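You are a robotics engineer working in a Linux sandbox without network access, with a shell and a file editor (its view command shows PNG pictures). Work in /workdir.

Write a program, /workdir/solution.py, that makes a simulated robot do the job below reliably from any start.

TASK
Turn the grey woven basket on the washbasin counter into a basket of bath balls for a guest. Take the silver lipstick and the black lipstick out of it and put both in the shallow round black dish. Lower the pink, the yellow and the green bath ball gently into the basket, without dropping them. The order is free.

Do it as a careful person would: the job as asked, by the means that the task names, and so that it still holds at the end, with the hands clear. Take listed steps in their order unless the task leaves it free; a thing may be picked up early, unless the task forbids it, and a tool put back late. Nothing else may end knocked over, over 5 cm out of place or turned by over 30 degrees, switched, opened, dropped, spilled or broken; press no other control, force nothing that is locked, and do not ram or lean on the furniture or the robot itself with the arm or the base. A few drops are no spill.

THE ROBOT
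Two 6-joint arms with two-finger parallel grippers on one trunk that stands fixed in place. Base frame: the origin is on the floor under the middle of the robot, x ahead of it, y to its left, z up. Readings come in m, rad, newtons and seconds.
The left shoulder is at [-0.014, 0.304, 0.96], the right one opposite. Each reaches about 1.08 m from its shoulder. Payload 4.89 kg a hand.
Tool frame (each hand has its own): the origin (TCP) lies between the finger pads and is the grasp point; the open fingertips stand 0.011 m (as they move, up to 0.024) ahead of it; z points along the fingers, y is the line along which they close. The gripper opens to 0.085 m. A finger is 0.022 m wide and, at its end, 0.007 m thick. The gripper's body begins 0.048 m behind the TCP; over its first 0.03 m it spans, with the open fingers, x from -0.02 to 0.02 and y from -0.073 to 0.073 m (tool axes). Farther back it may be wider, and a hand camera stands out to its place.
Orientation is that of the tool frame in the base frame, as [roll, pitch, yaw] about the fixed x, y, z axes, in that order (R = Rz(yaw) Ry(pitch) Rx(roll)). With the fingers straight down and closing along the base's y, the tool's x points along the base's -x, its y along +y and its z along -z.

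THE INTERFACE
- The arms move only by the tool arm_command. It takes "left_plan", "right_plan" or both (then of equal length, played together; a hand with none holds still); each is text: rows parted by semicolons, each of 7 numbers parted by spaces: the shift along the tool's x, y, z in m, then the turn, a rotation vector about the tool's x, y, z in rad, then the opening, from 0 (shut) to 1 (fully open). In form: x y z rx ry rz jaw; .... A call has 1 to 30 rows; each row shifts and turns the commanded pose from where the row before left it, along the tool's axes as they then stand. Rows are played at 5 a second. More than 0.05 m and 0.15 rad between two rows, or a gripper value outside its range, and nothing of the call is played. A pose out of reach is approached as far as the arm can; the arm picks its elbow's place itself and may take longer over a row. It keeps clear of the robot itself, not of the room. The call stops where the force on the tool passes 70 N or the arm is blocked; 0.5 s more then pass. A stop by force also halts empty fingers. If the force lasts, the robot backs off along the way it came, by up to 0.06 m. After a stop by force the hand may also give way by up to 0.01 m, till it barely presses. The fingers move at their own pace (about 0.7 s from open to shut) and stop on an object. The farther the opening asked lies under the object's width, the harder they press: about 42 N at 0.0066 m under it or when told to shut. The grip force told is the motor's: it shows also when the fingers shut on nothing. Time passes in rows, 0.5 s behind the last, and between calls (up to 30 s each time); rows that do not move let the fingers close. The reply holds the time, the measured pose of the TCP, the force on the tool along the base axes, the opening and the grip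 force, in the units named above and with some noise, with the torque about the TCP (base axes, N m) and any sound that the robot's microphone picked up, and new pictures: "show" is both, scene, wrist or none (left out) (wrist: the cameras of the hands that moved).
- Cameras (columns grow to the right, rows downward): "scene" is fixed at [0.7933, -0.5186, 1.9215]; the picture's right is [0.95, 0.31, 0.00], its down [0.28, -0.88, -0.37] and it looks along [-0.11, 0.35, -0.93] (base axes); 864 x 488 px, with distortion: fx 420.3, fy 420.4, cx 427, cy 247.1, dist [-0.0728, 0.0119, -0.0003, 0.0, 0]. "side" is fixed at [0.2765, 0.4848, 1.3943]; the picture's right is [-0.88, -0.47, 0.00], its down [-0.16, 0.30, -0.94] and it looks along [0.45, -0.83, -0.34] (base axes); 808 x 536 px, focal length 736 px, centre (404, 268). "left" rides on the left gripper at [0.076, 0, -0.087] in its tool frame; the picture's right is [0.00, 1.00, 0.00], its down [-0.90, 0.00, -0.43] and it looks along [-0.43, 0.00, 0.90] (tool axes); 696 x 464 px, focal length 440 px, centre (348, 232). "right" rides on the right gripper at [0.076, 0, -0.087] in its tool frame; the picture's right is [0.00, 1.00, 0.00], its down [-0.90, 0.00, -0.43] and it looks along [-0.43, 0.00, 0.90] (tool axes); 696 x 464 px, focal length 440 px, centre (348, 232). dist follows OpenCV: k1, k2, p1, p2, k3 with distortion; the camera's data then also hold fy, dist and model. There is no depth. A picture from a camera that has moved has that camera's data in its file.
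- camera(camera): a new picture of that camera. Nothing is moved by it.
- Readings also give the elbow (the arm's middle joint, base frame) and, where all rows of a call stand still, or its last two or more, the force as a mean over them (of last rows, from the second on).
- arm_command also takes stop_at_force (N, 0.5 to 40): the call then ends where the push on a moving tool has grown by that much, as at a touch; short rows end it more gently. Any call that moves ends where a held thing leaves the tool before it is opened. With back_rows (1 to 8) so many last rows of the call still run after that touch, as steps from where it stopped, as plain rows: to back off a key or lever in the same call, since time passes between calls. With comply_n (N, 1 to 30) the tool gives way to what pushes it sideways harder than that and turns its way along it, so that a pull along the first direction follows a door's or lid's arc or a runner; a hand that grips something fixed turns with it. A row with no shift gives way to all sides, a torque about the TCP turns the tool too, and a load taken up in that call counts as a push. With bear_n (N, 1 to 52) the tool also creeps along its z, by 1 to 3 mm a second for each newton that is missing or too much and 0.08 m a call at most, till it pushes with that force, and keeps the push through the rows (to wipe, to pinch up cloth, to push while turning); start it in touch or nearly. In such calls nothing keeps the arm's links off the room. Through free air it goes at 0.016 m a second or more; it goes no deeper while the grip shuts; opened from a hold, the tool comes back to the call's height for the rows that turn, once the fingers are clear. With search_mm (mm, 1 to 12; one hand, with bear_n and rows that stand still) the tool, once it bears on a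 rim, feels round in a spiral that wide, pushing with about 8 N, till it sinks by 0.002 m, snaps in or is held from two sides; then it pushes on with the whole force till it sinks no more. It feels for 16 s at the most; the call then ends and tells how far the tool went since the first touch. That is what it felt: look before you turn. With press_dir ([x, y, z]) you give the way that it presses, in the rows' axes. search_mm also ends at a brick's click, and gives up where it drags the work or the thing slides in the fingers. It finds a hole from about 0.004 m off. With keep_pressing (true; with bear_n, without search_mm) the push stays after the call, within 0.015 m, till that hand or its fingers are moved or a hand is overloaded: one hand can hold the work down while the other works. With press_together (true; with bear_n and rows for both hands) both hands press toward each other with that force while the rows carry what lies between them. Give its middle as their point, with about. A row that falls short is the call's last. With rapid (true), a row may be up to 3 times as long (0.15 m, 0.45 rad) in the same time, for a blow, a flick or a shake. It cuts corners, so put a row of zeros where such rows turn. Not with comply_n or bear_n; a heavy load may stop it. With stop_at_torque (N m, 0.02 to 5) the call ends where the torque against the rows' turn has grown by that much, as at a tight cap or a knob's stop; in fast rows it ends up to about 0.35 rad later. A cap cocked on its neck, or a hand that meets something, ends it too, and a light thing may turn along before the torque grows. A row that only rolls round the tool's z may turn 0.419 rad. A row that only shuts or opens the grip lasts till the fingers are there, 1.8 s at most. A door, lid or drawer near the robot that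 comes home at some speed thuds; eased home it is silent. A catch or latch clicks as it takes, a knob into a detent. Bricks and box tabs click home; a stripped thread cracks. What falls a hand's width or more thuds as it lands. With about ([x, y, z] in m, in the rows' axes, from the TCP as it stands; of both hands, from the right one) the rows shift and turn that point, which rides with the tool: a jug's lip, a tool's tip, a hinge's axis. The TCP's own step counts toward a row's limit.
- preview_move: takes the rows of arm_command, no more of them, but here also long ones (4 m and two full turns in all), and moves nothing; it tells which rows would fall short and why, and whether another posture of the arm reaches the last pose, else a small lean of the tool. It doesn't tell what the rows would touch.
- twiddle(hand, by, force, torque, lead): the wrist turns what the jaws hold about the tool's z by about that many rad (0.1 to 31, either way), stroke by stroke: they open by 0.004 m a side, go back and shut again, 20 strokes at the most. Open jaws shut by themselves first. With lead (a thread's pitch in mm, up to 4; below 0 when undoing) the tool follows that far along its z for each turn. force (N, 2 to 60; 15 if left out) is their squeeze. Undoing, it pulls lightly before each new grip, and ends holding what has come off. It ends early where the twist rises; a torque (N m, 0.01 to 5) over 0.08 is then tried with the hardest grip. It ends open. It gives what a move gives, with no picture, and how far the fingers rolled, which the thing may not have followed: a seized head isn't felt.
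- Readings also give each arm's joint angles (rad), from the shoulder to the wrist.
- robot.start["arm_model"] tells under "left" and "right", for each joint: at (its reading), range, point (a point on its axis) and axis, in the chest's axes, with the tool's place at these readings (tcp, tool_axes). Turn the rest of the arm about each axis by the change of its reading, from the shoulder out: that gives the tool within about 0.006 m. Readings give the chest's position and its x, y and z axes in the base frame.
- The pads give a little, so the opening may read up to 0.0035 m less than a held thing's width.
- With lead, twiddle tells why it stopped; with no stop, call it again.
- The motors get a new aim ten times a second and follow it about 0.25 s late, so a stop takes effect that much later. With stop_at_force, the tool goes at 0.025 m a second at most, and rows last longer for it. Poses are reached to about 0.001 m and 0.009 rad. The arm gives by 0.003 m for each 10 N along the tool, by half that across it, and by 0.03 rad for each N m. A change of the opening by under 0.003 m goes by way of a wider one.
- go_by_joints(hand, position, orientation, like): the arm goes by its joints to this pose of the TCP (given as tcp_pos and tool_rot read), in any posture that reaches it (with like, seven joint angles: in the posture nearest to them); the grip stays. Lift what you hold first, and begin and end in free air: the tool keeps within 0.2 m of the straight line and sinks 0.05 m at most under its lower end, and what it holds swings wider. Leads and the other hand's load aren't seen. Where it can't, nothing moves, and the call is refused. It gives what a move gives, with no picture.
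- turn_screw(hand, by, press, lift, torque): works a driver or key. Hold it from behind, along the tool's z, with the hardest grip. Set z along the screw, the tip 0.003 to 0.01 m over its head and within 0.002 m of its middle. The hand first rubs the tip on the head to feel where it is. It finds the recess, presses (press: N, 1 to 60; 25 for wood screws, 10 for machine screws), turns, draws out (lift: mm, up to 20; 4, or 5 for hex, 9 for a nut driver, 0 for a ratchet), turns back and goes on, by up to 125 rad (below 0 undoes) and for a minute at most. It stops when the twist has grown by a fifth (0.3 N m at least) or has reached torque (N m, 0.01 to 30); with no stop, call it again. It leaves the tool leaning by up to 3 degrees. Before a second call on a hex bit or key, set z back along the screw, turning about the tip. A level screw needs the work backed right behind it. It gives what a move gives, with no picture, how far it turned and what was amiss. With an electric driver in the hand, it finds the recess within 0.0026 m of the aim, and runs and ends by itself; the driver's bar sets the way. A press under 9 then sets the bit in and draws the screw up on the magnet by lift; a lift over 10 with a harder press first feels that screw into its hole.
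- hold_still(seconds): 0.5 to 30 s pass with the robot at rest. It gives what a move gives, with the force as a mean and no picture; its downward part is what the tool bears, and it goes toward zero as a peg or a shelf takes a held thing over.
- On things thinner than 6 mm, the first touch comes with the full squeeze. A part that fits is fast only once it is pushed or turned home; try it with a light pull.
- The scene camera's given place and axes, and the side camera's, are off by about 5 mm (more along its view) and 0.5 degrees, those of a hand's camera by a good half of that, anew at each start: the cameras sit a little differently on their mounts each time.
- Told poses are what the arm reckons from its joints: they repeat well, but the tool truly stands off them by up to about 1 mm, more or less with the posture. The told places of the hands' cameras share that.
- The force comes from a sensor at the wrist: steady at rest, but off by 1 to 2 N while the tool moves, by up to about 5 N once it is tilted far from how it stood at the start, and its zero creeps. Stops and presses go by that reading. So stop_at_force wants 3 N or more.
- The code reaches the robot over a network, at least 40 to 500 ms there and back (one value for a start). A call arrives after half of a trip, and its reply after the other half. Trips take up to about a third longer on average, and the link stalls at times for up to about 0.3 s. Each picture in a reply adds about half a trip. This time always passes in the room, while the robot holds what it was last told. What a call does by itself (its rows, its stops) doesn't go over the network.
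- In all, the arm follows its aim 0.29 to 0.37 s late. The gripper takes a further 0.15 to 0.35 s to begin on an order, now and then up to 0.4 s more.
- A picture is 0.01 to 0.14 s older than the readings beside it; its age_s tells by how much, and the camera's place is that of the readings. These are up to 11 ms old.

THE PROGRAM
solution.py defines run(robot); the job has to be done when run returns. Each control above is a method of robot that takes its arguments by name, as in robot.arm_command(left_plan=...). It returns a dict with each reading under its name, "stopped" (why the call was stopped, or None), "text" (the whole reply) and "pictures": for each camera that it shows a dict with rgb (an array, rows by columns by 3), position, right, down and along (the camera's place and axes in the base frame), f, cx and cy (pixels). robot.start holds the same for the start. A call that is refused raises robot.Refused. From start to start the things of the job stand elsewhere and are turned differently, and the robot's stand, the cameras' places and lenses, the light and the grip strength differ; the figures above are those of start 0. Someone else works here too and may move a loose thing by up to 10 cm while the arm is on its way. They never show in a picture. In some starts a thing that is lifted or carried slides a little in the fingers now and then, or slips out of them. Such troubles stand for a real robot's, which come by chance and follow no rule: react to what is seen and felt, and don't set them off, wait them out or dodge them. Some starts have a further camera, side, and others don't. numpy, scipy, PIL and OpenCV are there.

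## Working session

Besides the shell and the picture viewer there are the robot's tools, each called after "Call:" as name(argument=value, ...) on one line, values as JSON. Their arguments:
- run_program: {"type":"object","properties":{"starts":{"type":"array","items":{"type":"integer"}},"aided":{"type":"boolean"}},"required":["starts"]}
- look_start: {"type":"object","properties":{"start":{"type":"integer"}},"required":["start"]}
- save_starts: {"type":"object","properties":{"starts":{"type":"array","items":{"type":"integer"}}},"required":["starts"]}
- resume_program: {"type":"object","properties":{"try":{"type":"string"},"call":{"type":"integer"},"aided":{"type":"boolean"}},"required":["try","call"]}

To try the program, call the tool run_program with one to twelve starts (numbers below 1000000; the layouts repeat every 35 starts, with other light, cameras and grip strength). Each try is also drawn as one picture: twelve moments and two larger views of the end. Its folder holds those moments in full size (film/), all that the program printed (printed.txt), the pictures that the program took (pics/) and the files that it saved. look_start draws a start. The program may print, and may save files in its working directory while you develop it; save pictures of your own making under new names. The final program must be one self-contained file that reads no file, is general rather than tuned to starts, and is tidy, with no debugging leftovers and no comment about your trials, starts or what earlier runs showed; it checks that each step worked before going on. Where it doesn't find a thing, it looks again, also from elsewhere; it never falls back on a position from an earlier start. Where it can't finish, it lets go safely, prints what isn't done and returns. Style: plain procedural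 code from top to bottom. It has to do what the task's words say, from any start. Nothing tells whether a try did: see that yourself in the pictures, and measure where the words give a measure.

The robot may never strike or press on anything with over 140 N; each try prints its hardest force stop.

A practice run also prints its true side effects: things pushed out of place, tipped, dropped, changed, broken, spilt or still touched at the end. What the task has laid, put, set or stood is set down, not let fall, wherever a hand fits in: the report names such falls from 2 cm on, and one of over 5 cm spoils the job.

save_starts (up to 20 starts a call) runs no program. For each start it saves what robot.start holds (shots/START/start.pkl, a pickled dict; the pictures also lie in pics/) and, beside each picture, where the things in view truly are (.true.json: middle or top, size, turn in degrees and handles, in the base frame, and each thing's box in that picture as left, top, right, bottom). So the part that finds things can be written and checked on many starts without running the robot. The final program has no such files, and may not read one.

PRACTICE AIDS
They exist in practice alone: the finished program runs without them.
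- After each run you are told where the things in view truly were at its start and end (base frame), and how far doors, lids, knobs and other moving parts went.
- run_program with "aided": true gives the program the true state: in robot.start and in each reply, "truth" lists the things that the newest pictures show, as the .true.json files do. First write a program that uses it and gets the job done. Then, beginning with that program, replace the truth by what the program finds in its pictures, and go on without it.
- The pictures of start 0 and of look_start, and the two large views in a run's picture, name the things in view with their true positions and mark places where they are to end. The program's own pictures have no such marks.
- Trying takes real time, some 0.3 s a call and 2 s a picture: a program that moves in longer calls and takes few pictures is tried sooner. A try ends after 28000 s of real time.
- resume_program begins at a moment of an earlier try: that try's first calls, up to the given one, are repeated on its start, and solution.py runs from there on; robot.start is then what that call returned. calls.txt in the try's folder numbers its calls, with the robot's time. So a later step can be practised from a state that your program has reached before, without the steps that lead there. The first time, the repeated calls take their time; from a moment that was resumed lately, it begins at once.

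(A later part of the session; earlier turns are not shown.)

```bash
cd /workdir && sed -n 1,420p solution.py
```

```text
"""Empty the basket of its two lipsticks into the dish, then lower the three bath balls into it.

The counter is found in the fixed camera's picture and the loose things with a hand camera. Each
grasp, set-down and path is chosen by a search that keeps hand and arm clear of the room, and each
is looked at again just before it is made and checked afterwards. Lengths are in m, angles in rad.
"""
from functools import lru_cache
from types import SimpleNamespace

import cv2
import numpy as np
from scipy.optimize import linear_sum_assignment
from scipy.sparse.csgraph import dijkstra
from scipy.spatial.distance import cdist
from scipy.spatial.transform import Rotation

UP = np.array([0.0, 0.0, 1.0])

# The furniture, in the counter's own frame: the origin is its back corner at the side wall,
# u points toward the mirror, v toward the side wall, and heights count from its top.
COUNTER_Z = 0.85
COUNTER_SIZE = (0.516, 0.98)
BASIN_MIDDLE, BASIN_RADII, BASIN_RIM = (-0.256, -0.489), (0.238, 0.270), 0.02
KEEP_OUT = np.array([
    [[0.0, -2.0, -1.0], [1.0, 2.0, 2.0]],         # mirror wall
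    [[-0.36, 0.0, -1.0], [1.0, 2.0, 2.0]],        # side wall
    [[-1.2, -2.0, -1.0], [1.0, -0.96, 2.0]],      # far wall
    [[-0.555, 0.0, -1.0], [0.0, 2.0, 0.235]],     # shelf
    [[-0.48, -0.01, 0.22], [0.0, 2.0, 0.45]],     # what stands on the shelf
    [[-0.88, 0.10, 0.48], [0.0, 2.0, 2.0]],       # water heater
    [[-0.09, -0.33, 0.0], [0.0, 0.0, 0.195]],     # toiletries along the mirror
    [[-0.21, -0.53, 0.0], [0.0, -0.45, 0.13]],    # tap
], np.float32)

# The things of the job.
BASKET_INNER = np.array([0.0595, 0.0495])         # half length and half width
BASKET_WALL, BASKET_HEIGHT = 0.0037, 0.088
FLOOR_Z, RIM_Z = COUNTER_Z + 0.004, COUNTER_Z + BASKET_HEIGHT
DISH_RADIUS, DISH_HEIGHT, POST_RADIUS, POST_HEIGHT = 0.0545, 0.022, 0.0045, 0.125
POST_PLACES = DISH_RADIUS * np.c_[np.cos(np.radians(range(0, 360, 3))), np.sin(np.radians(range(0, 360, 3)))]
BALL_RADIUS, BALL_MIDDLE = 0.025, 0.022           # a ball stands on a small flat
BALL_PROFILE = ((-1, -0.6, -0.35, 0, 0.33, 0.6, 1), (0.024, 0.0277, 0.0271, 0.0248, 0.0238, 0.0248, 0.024))
STICK_RADIUS, STICK_LENGTH, CAP_RADIUS, CAP_LENGTH = 0.0105, 0.072, 0.0102, 0.044
STICK_TOP_Z = FLOOR_Z + STICK_LENGTH
DISH_FLOOR_Z = COUNTER_Z + 0.005
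BALL_TINTS = {"pink": (0.07, -0.17), "yellow": (-0.02, 0.08), "green": (-0.17, -0.045)}      # log R/G and G/B
COLOURS = tuple(BALL_TINTS)
SPOTS = (np.arange(-17, 18) * 0.002, np.arange(-12, 13) * 0.002)      # places for a ball along and across the basket
CORNER_SPOTS = np.array([(1, 1), (1, -1), (-1, 1), (-1, -1)]) * (BASKET_INNER - BALL_RADIUS)
SURVEY_POINTS = [(-0.29, -0.14, 0.44), (-0.16, -0.15, 0.32), (-0.42, -0.13, 0.3), (-0.4, -0.35, 0.4), (-0.3, -0.8, 0.4)]

BLURS = (1, 1.6, 3, 6)                            # edges are matched at these tolerances, in pixels
GLARE = np.log(238)                               # a brighter pixel has lost its tint

# The hand.
FULL_OPENING = 0.085
CAMERA_PLACE = np.array([0.076, 0.0, -0.087])
STICK_OPENINGS, BALL_OPENINGS = (0.034, 0.028), (0.07, 0.06)
RELEASE_OPENING, RIM_OPENING = 0.054, 0.018
BALL_GRIP = 0.004                                 # how far the fingertips reach past a ball's middle
EMPTY_HOVER, BALL_HOVER, STICK_HOVER = RIM_Z + 0.045, RIM_Z + 0.065, RIM_Z + 0.09
LIFT_STEP = 0.00025                               # heights over the basket's floor are tabulated in these steps
ROOMY, SMALL_SHIFT = 450, 0.04                    # ways to let go that are plenty; a shift that needn't be undone
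ROOM_MARGIN, ARM_MARGIN, PATH_MARGIN = 0.008, 0.012, 0.008


class Setback(Exception):
    """A step did not work out; the job looks again and goes on from what it sees."""


def unit(v):
    return v / np.linalg.norm(v, axis=-1, keepdims=True)


def at_height(xy, z):
    xy = np.asarray(xy, float)[..., :2]
    return np.concatenate([xy, np.broadcast_to(np.asarray(z, float)[..., None], xy.shape[:-1] + (1,))], -1)


def apart(a, b):
    """Distance as seen from above."""
    return np.linalg.norm(np.asarray(a)[..., :2] - np.asarray(b)[..., :2], axis=-1)


def to_local(frame, points):
    """Base x and y in the axes of a frame (x, y, turn)."""
    c, s = float(np.cos(frame[2])), float(np.sin(frame[2]))
    x, y = points[..., 0] - float(frame[0]), points[..., 1] - float(frame[1])
    return np.stack([c * x + s * y, c * y - s * x], -1)


def to_base(frame, points):
    c, s = np.cos(frame[2]), np.sin(frame[2])
    points = np.asarray(points, float)
    x, y = points[..., 0], points[..., 1]
    return np.stack([frame[0] + c * x - s * y, frame[1] + s * x + c * y], -1)


def combinations(*values):
    return np.stack(np.meshgrid(*values, indexing="ij"), -1).reshape(-1, len(values))


def ring(count):
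    angles = np.arange(count) * 2 * np.pi / count
    return np.stack([np.cos(angles), np.sin(angles)], -1)


def stands(stick):
    """Whether a lipstick, given by its bottom and its top, is upright."""
    return stick[1, 2] - stick[0, 2] > 0.9 * STICK_LENGTH


def in_basket(job, point):
    return job.basket is not None and np.all(np.abs(to_local(job.basket, point)) < BASKET_INNER + BASKET_WALL / 2, -1)


def sticks_in_basket(job):
    return any(in_basket(job, stick.mean(0)) for stick in job.sticks)


def in_dish(job, point):
    return job.dish is not None and apart(point, job.dish) < DISH_RADIUS - 0.008


# ---------------------------------------------------------------- matching outlines to pictures

def read_view(picture, mounting=(0, 0, 0, 0)):
    """A picture made ready for matching. Pixels are complex numbers, and edges carry twice their angle."""
    axes = Rotation.from_euler("z", mounting[2]).as_matrix() @ [picture["right"], picture["down"], picture["along"]]
    rgb = picture["rgb"].astype(np.float32)
    slopes = []
    for blur in (1.2, 4.0):
        smooth = cv2.GaussianBlur(np.log(rgb + 70), (0, 0), blur)
        slopes.append((cv2.Sobel(smooth, -1, 1, 0) + 1j * cv2.Sobel(smooth, -1, 0, 1)) / 8)
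    slope = np.sqrt(np.mean(slopes[0] ** 2, -1)) + 1e-9
    faint = max(2.0 * np.median(np.abs(slope)), 0.004)
    across, down = ((100 * part / faint).astype(np.int16) for part in (slope.real, slope.imag))
    ridges = cv2.Canny(across, down, 80, 80, L2gradient=True)
    crisp = np.maximum(np.mean((slopes[0] - slopes[1]) * slopes[0].conj(), -1).real / np.abs(slope), 0)
    edges = (ridges > 0) * crisp ** 2 / (crisp ** 2 + faint ** 2) * (slope / np.abs(slope)) ** 2
    parts = np.dstack([edges.real, edges.imag]).astype(np.float32)
    seen = np.zeros(rgb.shape[:2], np.uint8)
    seen[3:-3, 3:-3] = 1
    return SimpleNamespace(
        position=picture["position"] - np.delete(mounting, 2) @ axes, axes=axes.T, focal=picture["f"],
        centre=picture["cx"] + 1j * picture["cy"],
        bend=np.zeros(2) if picture.get("dist") is None else picture["dist"][:2],
        edges={blur: (cv2.GaussianBlur(parts, (0, 0), blur) * 2.5 * blur).view(np.complex64)[..., 0] for blur in BLURS},
        colour=np.log(cv2.GaussianBlur(rgb, (0, 0), 1.5) + 4), seen=seen)


def pixels(view, points):
    local = (np.asarray(points, np.float32) - view.position.astype(np.float32)) @ view.axes.astype(np.float32)
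    spot = (local[..., 0] + np.complex64(1j) * local[..., 1]) / np.maximum(local[..., 2], 0.001)
    square = np.minimum(np.abs(spot) ** 2, 3)
    return spot * (view.focal * (1 + square * (view.bend[0] + square * view.bend[1]))) + view.centre


def sample(image, spots):
    rows = np.clip(spots.imag + 0.5, 0, image.shape[0] - 1).astype(np.int32)
    return image[rows, np.clip(spots.real + 0.5, 0, image.shape[1] - 1).astype(np.int32)]


def pieces(*lines):
    """Cut lines, each given by its points, into straight pieces: an array of piece, end and coordinate."""
    return np.concatenate([np.stack([line[..., :-1, :], line[..., 1:, :]], -2) for line in lines], -3)


def circle(radii, count):
    return (radii * ring(count))[np.arange(count + 1) % count]


def match(view, outlines, blur, past=False):
    """For many outlines: how well the parts in view lie on edges (1 at best), and what share is in view."""
    ends = pixels(view, outlines)
    middle, along = (ends[..., 0] + ends[..., 1]) / 2, ends[..., 1] - ends[..., 0]
    length = np.minimum(np.abs(along), view.focal) + 1e-6
    agreement = -(sample(view.edges[blur], middle) * (along.conj() / length) ** 2).real
    seen = sample(view.seen, middle) * length
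    if past:
        seen *= view.open_to(outlines.mean(-2))
    whole = length.sum(-1)
    return np.sum(np.clip(agreement, -0.5, 1) * seen, -1) / (seen.sum(-1) + 0.1 * whole), seen.sum(-1) / whole


def fit(view, shape, seeds, steps, pixel, keep=1, past=False, least_share=0.0, pull=0.0, anchor=0.0):
    """Find the poses in which a shape fits the picture, best first, each with its score and its share in view.

    The best few seeds are improved in ever finer steps; pixel is the size of the first steps in the picture.
    With past, what the basket hides does not count. pull draws a pose toward the anchor.
    """
    def scores(poses, size):
        blur = min(BLURS, key=lambda value: abs(np.log(value / (0.6 * size))))
        parts = [match(view, shape(part), blur, past) for part in np.array_split(poses, len(poses) // 2000 + 1)]
        score, share = np.concatenate(parts, 1)
        away = np.sum(((poses - anchor) / np.maximum(steps, 1e-6)) ** 2, -1)
        return score - np.maximum(least_share - share, 0) - pull * away, score, share

    if not len(seeds):
        return []
    seeds, steps, poses = np.atleast_2d(seeds), np.asarray(steps), []
    merit = scores(seeds, pixel)[0]
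    while len(poses) < keep and np.isfinite(merit.max()):
        poses.append(seeds[np.argmax(merit)])
        merit[np.all(np.abs(seeds - poses[-1]) <= 2.5 * steps + 1e-9, -1)] = -np.inf
    poses, moves = np.array(poses), combinations(*([0, -1, 1] if step else [0] for step in steps)) * steps
    for scale in np.repeat(0.5 ** np.arange(max(np.log2(pixel), 0) + 2), 3):
        near = poses[:, None] + scale * moves
        merit = scores(near.reshape(-1, len(steps)), scale * pixel)[0].reshape(len(poses), -1)
        poses = near[np.arange(len(poses)), np.argmax(merit, 1)]
    merit, score, share = scores(poses, 2.5)
    return [SimpleNamespace(pose=poses[row], score=score[row], share=share[row]) for row in np.argsort(-merit)]


def moved_by(frames, outline):
    """An outline of local x, y and height, put in many frames (x, y, turn)."""
    flat = to_base(frames.T[:, :, None, None], outline)
    return at_height(flat, outline[..., 2])


# ---------------------------------------------------------------- outlines

def pad_outline():
    """The edges of the open hand's fingers that its camera sees, in the tool frame."""
    lines = [((11, 44.1, -26), (11, 44.1, 5), 9), ((11, 49, -26), (11, 49, 5), 9), ((11, 52.6, -26), (11, 52.6, -7), 6),
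             ((7, 42.6, 11), (-7, 42.6, 11), 5), ((-11, 42.6, 7), (-11, 42.6, -27), 7)]
    lines += 3 * [((11, 44, -26.8), (11, 48, -26.8), 3), ((11, 42, 7.3), (11, 48, 7.3), 4),
                  ((11, 49.3, -1.2), (11, 50.8, -1.2), 2), ((11, 42, -30.2), (11, 44.5, -30.2), 2)]
    lines = [np.linspace(*line) for line in lines] + 2 * [np.c_[np.full(5, 11), (50.8, -33.7) + 5.9 * ring(20)[:5]]]
    return pieces(*(line * (1, side, 1) / 1000 for line in lines for side in (1, -1)))


def counter_outline():
    """The basin and the four edges of the counter, about the basin's middle."""
    corners = np.array([(0, 0), (0, 1), (1, 1), (1, 0), (0, 0)]) * -np.array(COUNTER_SIZE) - BASIN_MIDDLE
    edges = [at_height(np.linspace(a, b, int(apart(a, b) / 0.025)), COUNTER_Z) for a, b in zip(corners, corners[1:])]
    return pieces(*2 * [at_height(circle(np.array(BASIN_RADII), 64), COUNTER_Z + 0.008)], *edges)


def rim_outline(margin, count):
    """A rectangle round the basket's opening, without the rounded corners."""
    corners = np.array([(1, 1), (-1, 1), (-1, -1), (1, -1), (1, 1)]) * (BASKET_INNER + margin)
    sides = [np.linspace(0.94 * a + 0.06 * b, 0.06 * a + 0.94 * b, count + 1) for a, b in zip(corners, corners[1:])]
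    return pieces(*at_height(sides, RIM_Z))


def basket_outlines(view, frames):
    """The rim's inner edge, and of each side the edge that stands out against what lies behind it."""
    inner = moved_by(frames, rim_outline(0, 12))
    outward = unit(np.cross(inner[..., 1:, :] - inner[..., :1, :], UP))
    far = np.sum((view.position - inner[..., :1, :]) * outward, -1, keepdims=True) < 0
    return np.concatenate([inner, inner + BASKET_WALL * far * outward], 1)


def discs(centres, axes, radii, count):
    """Circles about many centres, each square to its axis."""
    first = unit(np.cross(axes, (0.6, 0.8, 0.01)))
    spokes = circle(1, count)
    return centres[:, None] + np.reshape(radii, (-1, 1, 1)) * (spokes @ np.stack([first, np.cross(axes, first)], 1))


def sphere_rims(view, centres, radius):
    sight = centres - view.position
    share = np.minimum(radius ** 2 / np.sum(sight ** 2, -1), 0.9)
    return discs(centres - share[:, None] * sight, unit(sight), radius * np.sqrt(1 - share), 32)


def ball_outlines(view, centres):
    """A bath ball is fuller toward its flat foot than toward its top."""
    spokes = (sphere_rims(view, centres, BALL_RADIUS) - centres[:, None]) / BALL_RADIUS
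    radii = np.interp(spokes[..., 2], *BALL_PROFILE)
    return pieces(centres[:, None] + 0.0015 * UP + spokes * radii[..., None])


def rod_sides(view, starts, ends, radius, count):
    aside = radius * unit(np.cross(ends - starts, ends - view.position))
    return [np.linspace(starts + side * aside, ends + side * aside, count + 1, axis=1) for side in (1, -1)]


def stick_outlines(view, sticks):
    """The top and the sides of the caps of many lipsticks, each given by its bottom and its top."""
    tops, axes = sticks[:, 1], unit(sticks[:, 1] - sticks[:, 0])
    return pieces(discs(tops, axes, CAP_RADIUS, 20), *rod_sides(view, tops - CAP_LENGTH * axes, tops, CAP_RADIUS, 8))


def fallen_outlines(view, sticks):
    """The same with the sides and the end of the base, which show when a lipstick lies."""
    bottoms, axes = sticks[:, 0], unit(sticks[:, 1] - sticks[:, 0])
    sides = rod_sides(view, bottoms, sticks[:, 1] - CAP_LENGTH * axes, STICK_RADIUS + 0.001, 5)
    end = np.linspace(sides[0][:, 0], sides[1][:, 0], 5, axis=1)
    return np.concatenate([stick_outlines(view, sticks), pieces(*sides, end)], 1)


# ---------------------------------------------------------------- finding things

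def pixel_size(view, z):
    """The width that a pixel covers at height z, about the middle of the picture."""
    return (view.position[2] - z) / max(-view.axes[2, 2], 0.5) / view.focal


def ground_spots(job, view, z, spacing):
    """The places at height z over the free part of the counter that every so many pixels show."""
    rows, columns = np.nonzero(view.seen[::spacing, ::spacing])
    spots = (spacing * (columns + 1j * rows) - view.centre) / view.focal
    rays = unit(np.c_[spots.real, spots.imag, np.ones(len(spots))] @ view.axes.T)
    rays = rays[rays[:, 2] < -0.6]
    places = view.position + rays * (z - view.position[2]) / rays[:, 2:]
    on_counter = np.all(to_local(job.counter, places) > np.negative(COUNTER_SIZE), -1) & (basin_gap(job, places) > 0)
    return places[on_counter & (room_gap(job, places) > 0)]


def past_basket(job, view, points):
    """Whether the camera sees points past the walls of the basket."""
    if job.basket is None:
        return np.ones(points.shape[:-1], bool)
    to_rim = np.maximum(RIM_Z - points[..., 2:], 0) / (view.position[2] - points[..., 2:]) * (view.position - points)
    inside = [in_basket(job, points + share * to_rim) for share in (0, 0.5, 1)]
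    return (inside[0] == inside[1]) & (inside[0] == inside[2])


def colours_at(view, points):
    """The colours at those points that are in view, as logarithms and against the colour of the counter."""
    spots = pixels(view, points)
    return sample(view.colour, spots)[(sample(view.seen, spots) > 0) & view.open_to(points)] - view.white


def share_of(tests):
    return np.sum(tests) / (len(tests) + 1)


def can_miss(job, view, point):
    """Whether a thing that does not show at this point counts as gone: it would be seen from well above.

    After repeated setbacks only a survey decides that, so that one poor view cannot block the job.
    """
    sight = view.position - point
    return (job.surveying or len(job.failed_poses) < 2) and 0.72 * np.linalg.norm(sight) < sight[2] < 0.5


def hide(view, points):
    spots = pixels(view, points).ravel()
    hull = cv2.convexHull(np.c_[spots.real, spots.imag].astype(np.int32))
    cv2.fillConvexPoly(view.seen, hull, 0)
    cv2.polylines(view.seen, [hull], True, 0, 9)


def camera_mounting(reading, hand):
    """How far a hand's camera is shifted and rolled from its told place, from where it sees the open fingers."""
    place, turn = measured_pose(reading, hand)
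    view = read_view(reading["pictures"][hand])
    outline = (place + pad_outline() @ turn.T - view.position) @ view.axes
    view.position, view.axes = np.zeros(3), np.eye(3)
    shifts = np.arange(-8, 9) * 0.0012
    pads = fit(view, lambda poses: moved_by(poses, outline) + poses[:, 3, None, None, None] * UP,
               combinations(shifts, shifts, [-0.008, 0, 0.008], shifts), [0.0012, 0.0012, 0.006, 0.0012], 4, keep=8)[0]
    return pads.pose if pads.score > 0.5 else np.zeros(4)


def find_counter(view):
    """The counter's frame from a picture of the room, or None: first the basin within reach, then the edges."""
    outline, pixel = counter_outline(), 0.012 * view.focal / (view.position[2] - COUNTER_Z)
    seeds = combinations(np.arange(0, 1.2, 0.012), np.arange(-1.2, 1.2, 0.012), headings(12)[:6])
    basins = fit(view, lambda poses: moved_by(poses, outline[:64:2]), seeds[apart(seeds, (0, 0)) < 1.15],
                 [0.012, 0.012, 0.3], pixel, keep=8)
    seeds = [(*basin.pose[:2], np.arctan2(basin.pose[1], basin.pose[0]) + turn)
             for basin in basins for turn in np.radians(np.arange(-90, 90, 2))]
    best = fit(view, lambda poses: moved_by(poses, outline), seeds, [0.008, 0.008, 0.02], 0.7 * pixel, keep=10)[0]
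    if best.score > 0.45 and best.share > 0.2:
        return np.r_[to_base(best.pose, np.negative(BASIN_MIDDLE)), best.pose[2]]
    return None


def see_counter(job, view):
    """Correct the counter's frame, which the fixed cameras give only roughly."""
    outline, shifts = counter_outline(), np.arange(-8, 9) * 0.005
    seeds = np.r_[to_base(job.counter, BASIN_MIDDLE), job.counter[2]] + combinations(shifts, shifts, 1.5 * shifts)
    best = fit(view, lambda poses: moved_by(poses, outline), seeds, [0.004, 0.004, 0.008],
               0.005 / pixel_size(view, COUNTER_Z), keep=8)[0]
    if best.score > 0.42 and best.share > 0.15:
        job.counter, job.doubt = np.r_[to_base(best.pose, np.negative(BASIN_MIDDLE)), best.pose[2]], 0.0


def weakest_side(view, frame, slack):
    """The score of the basket's weakest side in view, where each may be off by the slack, and whether all show."""
    frames = frame + slack * combinations([-1, 0, 1], [-1, 0, 1], [0])
    scores, shares = match(view, basket_outlines(view, frames).reshape(-1, 4, 12, 2, 3), 3)
    return np.min(scores.max(0), where=shares.min(0) > 0.5, initial=1), shares.min() > 0.25


def basket_near(view, frame):
    """The best fit of the basket near a frame."""
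    shifts = np.arange(-2, 3) * 0.003
    best = fit(view, lambda poses: basket_outlines(view, poses), frame + combinations(shifts, shifts, [0]),
               [0.001, 0.001, 0.015], 0.001 / pixel_size(view, RIM_Z), keep=9, pull=0.001, anchor=frame)[0]
    best.weakest, best.whole = weakest_side(view, best.pose, 0.0)
    return best


def see_basket(job, view):
    def convincing(best):
        inside = colours_at(view, moved_by(best.pose[None], rim_outline(-0.004, 8))[0, :, 0])
        complete = best.share > 0.8 and best.weakest > 0.35 or best.share > 0.65 and best.weakest > 0.65
        return complete and best.score > 0.38 and share_of(inside[:, 0] < 0) > 0.55 and not in_dish(job, best.pose)

    if job.basket is not None:
        best = basket_near(view, job.basket)
        if best.share > 0.55 and best.score > 0.33 and best.weakest > 0.3:
            trust = 1.0 if best.whole or apart(best.pose, job.basket) > 0.006 else 0.4
            job.basket = job.basket + trust * (best.pose - job.basket)
        elif best.share > 0.5 and can_miss(job, view, at_height(job.basket, RIM_Z)):
            if best.score < 0.25 or weakest_side(view, best.pose, 0.0015)[0] < 0.32:
                job.basket = None
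    if job.basket is None:
        size, outline = 5 * pixel_size(view, RIM_Z), rim_outline(BASKET_WALL / 2, 5)
        seeds = [(x, y, turn) for x, y, _ in ground_spots(job, view, RIM_Z, 10) for turn in headings(60)[:30]]
        rough = fit(view, lambda poses: moved_by(poses, outline), seeds, [size, size, 0.05], 8,
                    keep=6, least_share=0.75)
        found = sorted((basket_near(view, each.pose) for each in rough), key=lambda best: -best.score)
        job.basket = next((best.pose for best in found if convincing(best)), None)
```

Call:
run_program(starts=[2100,2102,2105,2106,2107,2109,2111,2113,2114,2115,2116,2117], aided=false)

```text
start 2100: the program ran to its end; ended at 254 s after 128 calls; force stops 0; side effects: none; picture: runs/024_start2100/film.png
truly, at the start (base frame, m): lipstick middle [0.829, -0.336, 0.887], turned -125.0 degrees; ring dish middle [0.92, -0.437, 0.912], turned -135.0 degrees; lipstick middle [0.776, -0.327, 0.887], turned -125.0 degrees; bath fizzer middle [0.815, -0.167, 0.874], turned -134.0 degrees; woven basket middle [0.82, -0.311, 0.894], turned -135.0 degrees; bath fizzer middle [0.65, -0.204, 0.874], turned -65.0 degrees; bath fizzer middle [0.707, -0.276, 0.874], turned -38.0 degrees; basin tap lever middle [0.707, -0.698, 0.953], turned to -0.0 degrees (shut 0.0, open 25.0); basin tap heat collar middle [0.72, -0.711, 0.936], turned to 0.0 degrees (shut 45.0, open -45.0); soap dispenser pump middle [0.907, -0.566, 1.029], slid to -0.0 (shut 0.0, open 0.014); worn soap middle [0.782, -0.619, 0.883], turned -123.0 degrees; lipstick cap middle [0.776, -0.327, 0.904], turned -125.0 degrees; lipstick cap middle [0.829, -0.336, 0.904], turned -125.0 degrees
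truly, at the end (base frame, m): lipstick middle [0.904, -0.428, 0.888], turned 180.0 degrees; ring dish middle [0.92, -0.437, 0.912], turned -135.0 degrees; lipstick middle [0.938, -0.429, 0.888], turned -20.0 degrees; bath fizzer middle [0.79, -0.305, 0.878], turned 118.0 degrees; woven basket middle [0.819, -0.309, 0.894], turned -135.0 degrees; bath fizzer middle [0.811, -0.352, 0.878], turned -56.0 degrees; bath fizzer middle [0.849, -0.307, 0.878], turned -32.0 degrees; basin tap lever middle [0.707, -0.698, 0.953], turned to -0.0 degrees (shut 0.0, open 25.0); basin tap heat collar middle [0.72, -0.711, 0.936], turned to 0.0 degrees (shut 45.0, open -45.0); soap dispenser pump middle [0.907, -0.566, 1.029], slid to -0.0 (shut 0.0, open 0.014); worn soap middle [0.782, -0.619, 0.883], turned -123.0 degrees
truly, parts that move: basin tap lever turns from 0 (shut) to 25 (open) degrees: -0 at the start, -0 to -0 on the way, -0 at the end; basin tap heat collar turns from 45 (shut) to -45 (open) degrees: 0 at the start, 0 to 0 on the way, 0 at the end; soap dispenser pump slides from 0 (shut) to 14 (open) mm: -0 at the start, -0 to -0 on the way, -0 at the end; spray trigger turns from 0 (shut) to 22 (open) degrees: -0 at the start, -0 to -0 on the way, -0 at the end
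Done: the lipsticks are in the dish, the balls in the basket.

start 2102: the program ran to its end; ended at 285 s after 130 calls; force stops 0; side effects: none; picture: runs/024_start2102/film.png
truly, at the start (base frame, m): lipstick middle [0.817, -0.306, 0.887], turned -27.0 degrees; ring dish middle [0.92, -0.437, 0.912], turned -135.0 degrees; lipstick middle [0.815, -0.359, 0.887], turned -27.0 degrees; bath fizzer middle [0.81, -0.15, 0.874], turned -140.0 degrees; woven basket middle [0.793, -0.318, 0.894], turned -37.0 degrees; bath fizzer middle [0.883, -0.244, 0.874], turned 61.0 degrees; bath fizzer middle [0.66, -0.252, 0.874], turned -175.0 degrees; basin tap lever middle [0.707, -0.698, 0.953], turned to -0.0 degrees (shut 0.0, open 25.0); room spray bottle middle [0.839, -0.086, 1.179], turned 155.0 degrees; spray trigger middle [0.851, -0.061, 1.238], turned to -0.0 degrees (shut 0.0, open 22.0); basin tap heat collar middle [0.72, -0.711, 0.936], turned to 0.0 degrees (shut 45.0, open -45.0); soap dispenser pump middle [0.907, -0.566, 1.029], slid to -0.0 (shut 0.0, open 0.014); scent refill box middle [0.879, -0.132, 1.169], turned -129.0 degrees; worn soap middle [0.782, -0.619, 0.883], turned -123.0 degrees; lipstick cap middle [0.815, -0.359, 0.904], turned -27.0 degrees; lipstick cap middle [0.817, -0.306, 0.904], turned -27.0 degrees
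truly, at the end (base frame, m): lipstick middle [0.913, -0.42, 0.888], turned -115.0 degrees; ring dish middle [0.92, -0.437, 0.912], turned -135.0 degrees; lipstick middle [0.903, -0.449, 0.888], turned -69.0 degrees; bath fizzer middle [0.794, -0.347, 0.887], turned -149.0 degrees; woven basket middle [0.791, -0.323, 0.894], turned -38.0 degrees; bath fizzer middle [0.788, -0.296, 0.878], turned -145.0 degrees; bath fizzer middle [0.831, -0.323, 0.878], turned 165.0 degrees; basin tap lever middle [0.707, -0.698, 0.953], turned to -0.0 degrees (shut 0.0, open 25.0); room spray bottle middle [0.839, -0.086, 1.179], turned 155.0 degrees; spray trigger middle [0.851, -0.061, 1.238], turned to -0.0 degrees (shut 0.0, open 22.0); basin tap heat collar middle [0.72, -0.711, 0.936], turned to 0.0 degrees (shut 45.0, open -45.0); soap dispenser pump middle [0.907, -0.566, 1.029], slid to -0.0 (shut 0.0, open 0.014); scent refill box middle [0.879, -0.132, 1.169], turned -129.0 degrees; worn soap middle [0.782, -0.619, 0.883], turned -123.0 degrees
truly, parts that move: basin tap lever turns from 0 (shut) to 25 (open) degrees: -0 at the start, -0 to -0 on the way, -0 at the end; spray trigger turns from 0 (shut) to 22 (open) degrees: -0 at the start, -0 to -0 on the way, -0 at the end; basin tap heat collar turns from 45 (shut) to -45 (open) degrees: 0 at the start, 0 to 0 on the way, 0 at the end; soap dispenser pump slides from 0 (shut) to 14 (open) mm: -0 at the start, -0 to -0 on the way, -0 at the end
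Done: the lipsticks are in the dish, the balls in the basket.

start 2105: the program ran to its end; ended at 291 s after 129 calls; force stops 0; side effects: none; picture: runs/024_start2105/film.png
truly, at the start (base frame, m): lipstick middle [0.854, -0.324, 0.887], turned -5.0 degrees; ring dish middle [0.956, -0.473, 0.912], turned -135.0 degrees; lipstick middle [0.872, -0.375, 0.887], turned -5.0 degrees; bath fizzer middle [0.862, -0.201, 0.874], turned -51.0 degrees; woven basket middle [0.837, -0.344, 0.894], turned -15.0 degrees; bath fizzer middle [0.75, -0.212, 0.874], turned -135.0 degrees; bath fizzer middle [0.704, -0.271, 0.874], turned 3.0 degrees; basin tap lever middle [0.742, -0.733, 0.953], turned to -0.0 degrees (shut 0.0, open 25.0)
truly, at the end (base frame, m): lipstick middle [0.947, -0.458, 0.888], turned -136.0 degrees; ring dish middle [0.956, -0.473, 0.912], turned -135.0 degrees; lipstick middle [0.943, -0.491, 0.888], turned -60.0 degrees; bath fizzer middle [0.829, -0.317, 0.887], turned -11.0 degrees; woven basket middle [0.836, -0.344, 0.894], turned -15.0 degrees; bath fizzer middle [0.85, -0.364, 0.878], turned -127.0 degrees; bath fizzer middle [0.797, -0.359, 0.878], turned 5.0 degrees; basin tap lever middle [0.742, -0.733, 0.953], turned to -0.0 degrees (shut 0.0, open 25.0)
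truly, parts that move: basin tap lever turns from 0 (shut) to 25 (open) degrees: -0 at the start, -0 to -0 on the way, -0 at the end; spray trigger turns from 0 (shut) to 22 (open) degrees: -0 at the start, -0 to -0 on the way, -0 at the end; soap dispenser pump slides from 0 (shut) to 14 (open) mm: -0 at the start, -0 to -0 on the way, -0 at the end
Done: the lipsticks are in the dish, the balls in the basket.

start 2106: the program ran to its end; ended at 271 s after 135 calls; force stops 0; side effects: none; picture: runs/024_start2106/film.png
truly, at the start (base frame, m): lipstick middle [0.827, -0.267, 0.887], turned -35.0 degrees; ring dish middle [0.92, -0.437, 0.912], turned -135.0 degrees; lipstick middle [0.818, -0.319, 0.887], turned -35.0 degrees; bath fizzer middle [0.749, -0.112, 0.874], turned 125.0 degrees; woven basket middle [0.802, -0.276, 0.894], turned -45.0 degrees; bath fizzer middle [0.685, -0.152, 0.874], turned 135.0 degrees; bath fizzer middle [0.651, -0.248, 0.874], turned 78.0 degrees
truly, at the end (base frame, m): lipstick middle [0.921, -0.417, 0.888], turned -97.0 degrees; ring dish middle [0.92, -0.437, 0.912], turned -135.0 degrees; lipstick middle [0.904, -0.448, 0.888], turned -70.0 degrees; bath fizzer middle [0.807, -0.253, 0.878], turned 162.0 degrees; woven basket middle [0.801, -0.276, 0.894], turned -45.0 degrees; bath fizzer middle [0.807, -0.304, 0.878], turned 129.0 degrees; bath fizzer middle [0.76, -0.27, 0.878], turned 159.0 degrees
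truly, parts that move: spray trigger turns from 0 (shut) to 22 (open) degrees: -0 at the start, -0 to -0 on the way, -0 at the end; soap dispenser pump slides from 0 (shut) to 14 (open) mm: -0 at the start, -0 to -0 on the way, -0 at the end
Done: the lipsticks are in the dish, the balls in the basket.

start 2107: the program ran to its end; ended at 274 s after 133 calls; force stops 0; side effects: none; picture: runs/024_start2107/film.png
truly, at the start (base frame, m): lipstick middle [0.439, -0.831, 0.887], turned -81.0 degrees; ring dish middle [0.391, -0.96, 0.912], turned 180.0 degrees; lipstick middle [0.395, -0.86, 0.887], turned -81.0 degrees; bath fizzer middle [0.499, -0.597, 0.874], turned -100.0 degrees; woven basket middle [0.416, -0.818, 0.894], turned -91.0 degrees; bath fizzer middle [0.43, -0.63, 0.874], turned 180.0 degrees; bath fizzer middle [0.333, -0.605, 0.874], turned -136.0 degrees; spray trigger middle [0.608, -0.645, 1.238], turned to -0.0 degrees (shut 0.0, open 22.0); room spray bottle middle [0.583, -0.654, 1.179], turned 110.0 degrees; scent refill box middle [0.578, -0.715, 1.169], turned -174.0 degrees
truly, at the end (base frame, m): lipstick middle [0.39, -0.938, 0.888], turned -136.0 degrees; ring dish middle [0.391, -0.96, 0.912], turned 180.0 degrees; lipstick middle [0.409, -0.971, 0.888], turned -81.0 degrees; bath fizzer middle [0.394, -0.832, 0.878], turned -114.0 degrees; woven basket middle [0.418, -0.825, 0.894], turned -92.0 degrees; bath fizzer middle [0.436, -0.8, 0.878], turned 127.0 degrees; bath fizzer middle [0.44, -0.856, 0.878], turned -101.0 degrees; spray trigger middle [0.608, -0.645, 1.238], turned to -0.0 degrees (shut 0.0, open 22.0); room spray bottle middle [0.583, -0.654, 1.179], turned 110.0 degrees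; scent refill box middle [0.578, -0.715, 1.169], turned -174.0 degrees
truly, parts that move: spray trigger turns from 0 (shut) to 22 (open) degrees: -0 at the start, -0 to -0 on the way, -0 at the end; soap dispenser pump slides from 0 (shut) to 14 (open) mm: -0 at the start, -0 to -0 on the way, -0 at the end; first aid tin lid turns from 0 (shut) to 100 (open) degrees: -0 at the start, -0 to -0 on the way, -0 at the end
Done: the lipsticks are in the dish, the balls in the basket.

start 2109: the program ran to its end; ended at 288 s after 142 calls; force stops 0; side effects: none; picture: runs/024_start2109/film.png
truly, at the start (base frame, m): lipstick middle [0.847, -0.328, 0.887], turned -35.0 degrees; ring dish middle [0.92, -0.437, 0.912], turned -135.0 degrees; bath fizzer middle [0.805, -0.155, 0.874], turned -129.0 degrees; woven basket middle [0.822, -0.336, 0.894], turned -45.0 degrees; bath fizzer middle [0.714, -0.177, 0.874], turned -135.0 degrees; bath fizzer middle [0.665, -0.225, 0.874], turned -132.0 degrees
truly, at the end (base frame, m): lipstick middle [0.911, -0.419, 0.888], turned -108.0 degrees; ring dish middle [0.92, -0.437, 0.912], turned -135.0 degrees; lipstick middle [0.939, -0.428, 0.888], turned -22.0 degrees; bath fizzer middle [0.829, -0.309, 0.886], turned -101.0 degrees; woven basket middle [0.82, -0.34, 0.894], turned -44.0 degrees; bath fizzer middle [0.778, -0.335, 0.878], turned -124.0 degrees; bath fizzer middle [0.824, -0.365, 0.878], turned -133.0 degrees
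truly, parts that move: soap dispenser pump slides from 0 (shut) to 14 (open) mm: -0 at the start, -0 to -0 on the way, -0 at the end; spray trigger turns from 0 (shut) to 22 (open) degrees: -0 at the start, -0 to -0 on the way, -0 at the end; first aid tin lid turns from 0 (shut) to 100 (open) degrees: -0 at the start, -0 to -0 on the way, -0 at the end
Setback: the grip missed
Done: the lipsticks are in the dish, the balls in the basket.

start 2111: the program ran to its end; ended at 282 s after 146 calls; force stops 0; side effects: none; picture: runs/024_start2111/film.png
truly, at the start (base frame, m): lipstick middle [0.808, -0.287, 0.887], turned 39.0 degrees; ring dish middle [0.92, -0.437, 0.912], turned -135.0 degrees; lipstick middle [0.855, -0.311, 0.887], turned 39.0 degrees; bath fizzer middle [0.742, -0.105, 0.874], turned 143.0 degrees; woven basket middle [0.809, -0.314, 0.894], turned 29.0 degrees; bath fizzer middle [0.683, -0.158, 0.874], turned -147.0 degrees; bath fizzer middle [0.665, -0.262, 0.874], turned -125.0 degrees
truly, at the end (base frame, m): lipstick middle [0.922, -0.417, 0.888], turned -91.0 degrees; ring dish middle [0.92, -0.437, 0.912], turned -135.0 degrees; lipstick middle [0.947, -0.437, 0.888], turned -24.0 degrees; bath fizzer middle [0.785, -0.304, 0.878], turned -17.0 degrees; woven basket middle [0.809, -0.314, 0.894], turned 29.0 degrees; bath fizzer middle [0.838, -0.318, 0.878], turned -143.0 degrees; bath fizzer middle [0.792, -0.352, 0.878], turned -124.0 degrees
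truly, parts that move: spray trigger turns from 0 (shut) to 22 (open) degrees: -0 at the start, -0 to -0 on the way, -0 at the end; soap dispenser pump slides from 0 (shut) to 14 (open) mm: -0 at the start, -0 to -0 on the way, -0 at the end
Setback: the grip missed
Done: the lipsticks are in the dish, the balls in the basket.

start 2113: the program ran to its end; ended at 258 s after 142 calls; force stops 0; side effects: none; picture: runs/024_start2113/film.png
truly, at the start (base frame, m): lipstick middle [0.808, -0.369, 0.887], turned -129.0 degrees; ring dish middle [0.896, -0.467, 0.912], turned 118.0 degrees; lipstick middle [0.756, -0.355, 0.887], turned -129.0 degrees; bath fizzer middle [0.778, -0.212, 0.874], turned -135.0 degrees; woven basket middle [0.801, -0.343, 0.894], turned -139.0 degrees; bath fizzer middle [0.714, -0.247, 0.874], turned -135.0 degrees; bath fizzer middle [0.659, -0.297, 0.874], turned -56.0 degrees
truly, at the end (base frame, m): lipstick middle [0.878, -0.479, 0.888], turned 166.0 degrees; ring dish middle [0.896, -0.467, 0.912], turned 118.0 degrees; lipstick middle [0.908, -0.45, 0.888], turned -147.0 degrees; bath fizzer middle [0.783, -0.335, 0.878], turned 112.0 degrees; woven basket middle [0.811, -0.341, 0.894], turned -139.0 degrees; bath fizzer middle [0.84, -0.339, 0.878], turned -116.0 degrees; bath fizzer middle [0.801, -0.383, 0.878], turned -96.0 degrees
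truly, parts that move: spray trigger turns from 0 (shut) to 22 (open) degrees: -0 at the start, -0 to -0 on the way, -0 at the end; soap dispenser pump slides from 0 (shut) to 14 (open) mm: -0 at the start, -0 to -0 on the way, -0 at the end
Done: the lipsticks are in the dish, the balls in the basket.

start 2114: the program ran to its end; ended at 314 s after 134 calls; force stops 0; side effects: none; picture: runs/024_start2114/film.png
truly, at the start (base frame, m): lipstick middle [0.799, -0.344, 0.887], turned -27.0 degrees; ring dish middle [0.885, -0.473, 0.912], turned -135.0 degrees; lipstick middle [0.797, -0.397, 0.887], turned -27.0 degrees; bath fizzer middle [0.826, -0.253, 0.874], turned -102.0 degrees; woven basket middle [0.775, -0.356, 0.894], turned -37.0 degrees; bath fizzer middle [0.679, -0.212, 0.874], turned -135.0 degrees; bath fizzer middle [0.704, -0.148, 0.874], turned -133.0 degrees; room spray bottle middle [0.804, -0.121, 1.179], turned 155.0 degrees; lipstick cap middle [0.797, -0.397, 0.904], turned -27.0 degrees; scent refill box middle [0.844, -0.167, 1.169], turned -129.0 degrees; lipstick cap middle [0.799, -0.344, 0.904], turned -27.0 degrees; basin tap lever middle [0.671, -0.733, 0.953], turned to -0.0 degrees (shut 0.0, open 25.0); spray trigger middle [0.815, -0.096, 1.238], turned to -0.0 degrees (shut 0.0, open 22.0); soap dispenser pump middle [0.871, -0.602, 1.029], slid to -0.0 (shut 0.0, open 0.014)
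truly, at the end (base frame, m): lipstick middle [0.857, -0.461, 0.888], turned -121.0 degrees; ring dish middle [0.856, -0.48, 0.912], turned -136.0 degrees; lipstick middle [0.837, -0.493, 0.888], turned -79.0 degrees; bath fizzer middle [0.757, -0.364, 0.878], turned 61.0 degrees; woven basket middle [0.775, -0.357, 0.894], turned -37.0 degrees; bath fizzer middle [0.762, -0.315, 0.878], turned -148.0 degrees; bath fizzer middle [0.808, -0.367, 0.878], turned -86.0 degrees; room spray bottle middle [0.804, -0.121, 1.179], turned 155.0 degrees; scent refill box middle [0.844, -0.167, 1.169], turned -129.0 degrees; basin tap lever middle [0.671, -0.733, 0.953], turned to -0.0 degrees (shut 0.0, open 25.0); spray trigger middle [0.815, -0.096, 1.238], turned to -0.0 degrees (shut 0.0, open 22.0); soap dispenser pump middle [0.871, -0.602, 1.029], slid to -0.0 (shut 0.0, open 0.014)
truly, parts that move: basin tap lever turns from 0 (shut) to 25 (open) degrees: -0 at the start, -0 to -0 on the way, -0 at the end; spray trigger turns from 0 (shut) to 22 (open) degrees: -0 at the start, -0 to -0 on the way, -0 at the end; soap dispenser pump slides from 0 (shut) to 14 (open) mm: -0 at the start, -0 to -0 on the way, -0 at the end; first aid tin lid turns from 0 (shut) to 100 (open) degrees: -0 at the start, -0 to -0 on the way, -0 at the end
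Done: the lipsticks are in the dish, the balls in the basket.

start 2115: the program ran to its end; ended at 342 s after 144 calls; force stops 0; side effects: none; picture: runs/024_start2115/film.png
truly, at the start (base frame, m): lipstick middle [0.793, -0.372, 0.887], turned -125.0 degrees; ring dish middle [0.885, -0.473, 0.912], turned -135.0 degrees; bath fizzer middle [0.767, -0.22, 0.874], turned -43.0 degrees; woven basket middle [0.785, -0.346, 0.894], turned -135.0 degrees; bath fizzer middle [0.715, -0.149, 0.874], turned -41.0 degrees; bath fizzer middle [0.621, -0.273, 0.874], turned -166.0 degrees; room spray bottle middle [0.804, -0.121, 1.179], turned 155.0 degrees; spray trigger middle [0.815, -0.096, 1.238], turned to -0.0 degrees (shut 0.0, open 22.0); scent refill box middle [0.844, -0.167, 1.169], turned -129.0 degrees; candle glass middle [0.888, -0.028, 1.117], turned -135.0 degrees
truly, at the end (base frame, m): lipstick middle [0.873, -0.459, 0.888], turned -125.0 degrees; ring dish middle [0.885, -0.473, 0.912], turned -135.0 degrees; lipstick middle [0.904, -0.463, 0.888], turned -30.0 degrees; bath fizzer middle [0.782, -0.37, 0.878], turned -142.0 degrees; woven basket middle [0.787, -0.343, 0.894], turned -134.0 degrees; bath fizzer middle [0.785, -0.319, 0.888], turned -113.0 degrees; bath fizzer middle [0.828, -0.337, 0.878], turned -143.0 degrees; room spray bottle middle [0.804, -0.121, 1.179], turned 155.0 degrees; spray trigger middle [0.815, -0.096, 1.238], turned to -0.0 degrees (shut 0.0, open 22.0); scent refill box middle [0.844, -0.167, 1.169], turned -129.0 degrees; candle glass middle [0.888, -0.028, 1.117], turned -135.0 degrees
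truly, parts that move: spray trigger turns from 0 (shut) to 22 (open) degrees: -0 at the start, -0 to -0 on the way, -0 at the end; soap dispenser pump slides from 0 (shut) to 14 (open) mm: -0 at the start, -0 to -0 on the way, -0 at the end; first aid tin lid turns from 0 (shut) to 100 (open) degrees: -0 at the start, -0 to -0 on the way, -0 at the end
Setback: the grip missed
Done: the lipsticks are in the dish, the balls in the basket.

start 2116: the program ran to its end; ended at 306 s after 129 calls; force stops 0; side effects: none; picture: runs/024_start2116/film.png
truly, at the start (base frame, m): ring dish middle [0.92, -0.437, 0.912], turned -135.0 degrees; bath fizzer middle [0.765, -0.112, 0.874], turned -142.0 degrees; woven basket middle [0.82, -0.311, 0.894], turned -135.0 degrees; bath fizzer middle [0.633, -0.211, 0.874], turned -89.0 degrees; bath fizzer middle [0.7, -0.274, 0.874], turned 98.0 degrees
truly, at the end (base frame, m): lipstick middle [0.901, -0.428, 0.888], turned 180.0 degrees; ring dish middle [0.92, -0.437, 0.912], turned -135.0 degrees; lipstick middle [0.94, -0.429, 0.888], turned -30.0 degrees; bath fizzer middle [0.817, -0.278, 0.887], turned -61.0 degrees; woven basket middle [0.822, -0.31, 0.894], turned -135.0 degrees; bath fizzer middle [0.818, -0.339, 0.878], turned -40.0 degrees; bath fizzer middle [0.861, -0.304, 0.878], turned 116.0 degrees
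truly, parts that move: spray trigger turns from 0 (shut) to 22 (open) degrees: -0 at the start, -0 to -0 on the way, -0 at the end; soap dispenser pump slides from 0 (shut) to 14 (open) mm: -0 at the start, -0 to -0 on the way, -0 at the end; left vanity door turns from 0 (shut) to 88 (open) degrees: 0 at the start, 0 to 0 on the way, 0 at the end; first aid tin lid turns from 0 (shut) to 100 (open) degrees: -0 at the start, -0 to -0 on the way, -0 at the end
Done: the lipsticks are in the dish, the balls in the basket.

start 2117: the program ran to its end; ended at 250 s after 129 calls; force stops 0; side effects: none; picture: runs/024_start2117/film.png
truly, at the start (base frame, m): ring dish middle [0.92, -0.437, 0.912], turned -135.0 degrees; bath fizzer middle [0.868, -0.206, 0.874], turned -131.0 degrees; woven basket middle [0.825, -0.348, 0.894], turned -137.0 degrees; bath fizzer middle [0.755, -0.184, 0.874], turned -113.0 degrees; bath fizzer middle [0.689, -0.228, 0.874], turned -56.0 degrees; room spray bottle middle [0.839, -0.086, 1.179], turned 155.0 degrees; spray trigger middle [0.851, -0.061, 1.238], turned to -0.0 degrees (shut 0.0, open 22.0); scent refill box middle [0.879, -0.132, 1.169], turned -129.0 degrees
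truly, at the end (base frame, m): lipstick middle [0.904, -0.427, 0.888], turned 178.0 degrees; ring dish middle [0.92, -0.437, 0.912], turned -135.0 degrees; lipstick middle [0.931, -0.42, 0.888], turned 167.0 degrees; bath fizzer middle [0.796, -0.335, 0.878], turned 122.0 degrees; woven basket middle [0.822, -0.345, 0.894], turned -138.0 degrees; bath fizzer middle [0.848, -0.342, 0.878], turned -165.0 degrees; bath fizzer middle [0.815, -0.386, 0.878], turned -65.0 degrees; room spray bottle middle [0.839, -0.086, 1.179], turned 155.0 degrees; spray trigger middle [0.851, -0.061, 1.238], turned to -0.0 degrees (shut 0.0, open 22.0); scent refill box middle [0.879, -0.132, 1.169], turned -129.0 degrees
truly, parts that move: spray trigger turns from 0 (shut) to 22 (open) degrees: -0 at the start, -0 to -0 on the way, -0 at the end; soap dispenser pump slides from 0 (shut) to 14 (open) mm: -0 at the start, -0 to -0 on the way, -0 at the end
Done: the lipsticks are in the dish, the balls in the basket.
```

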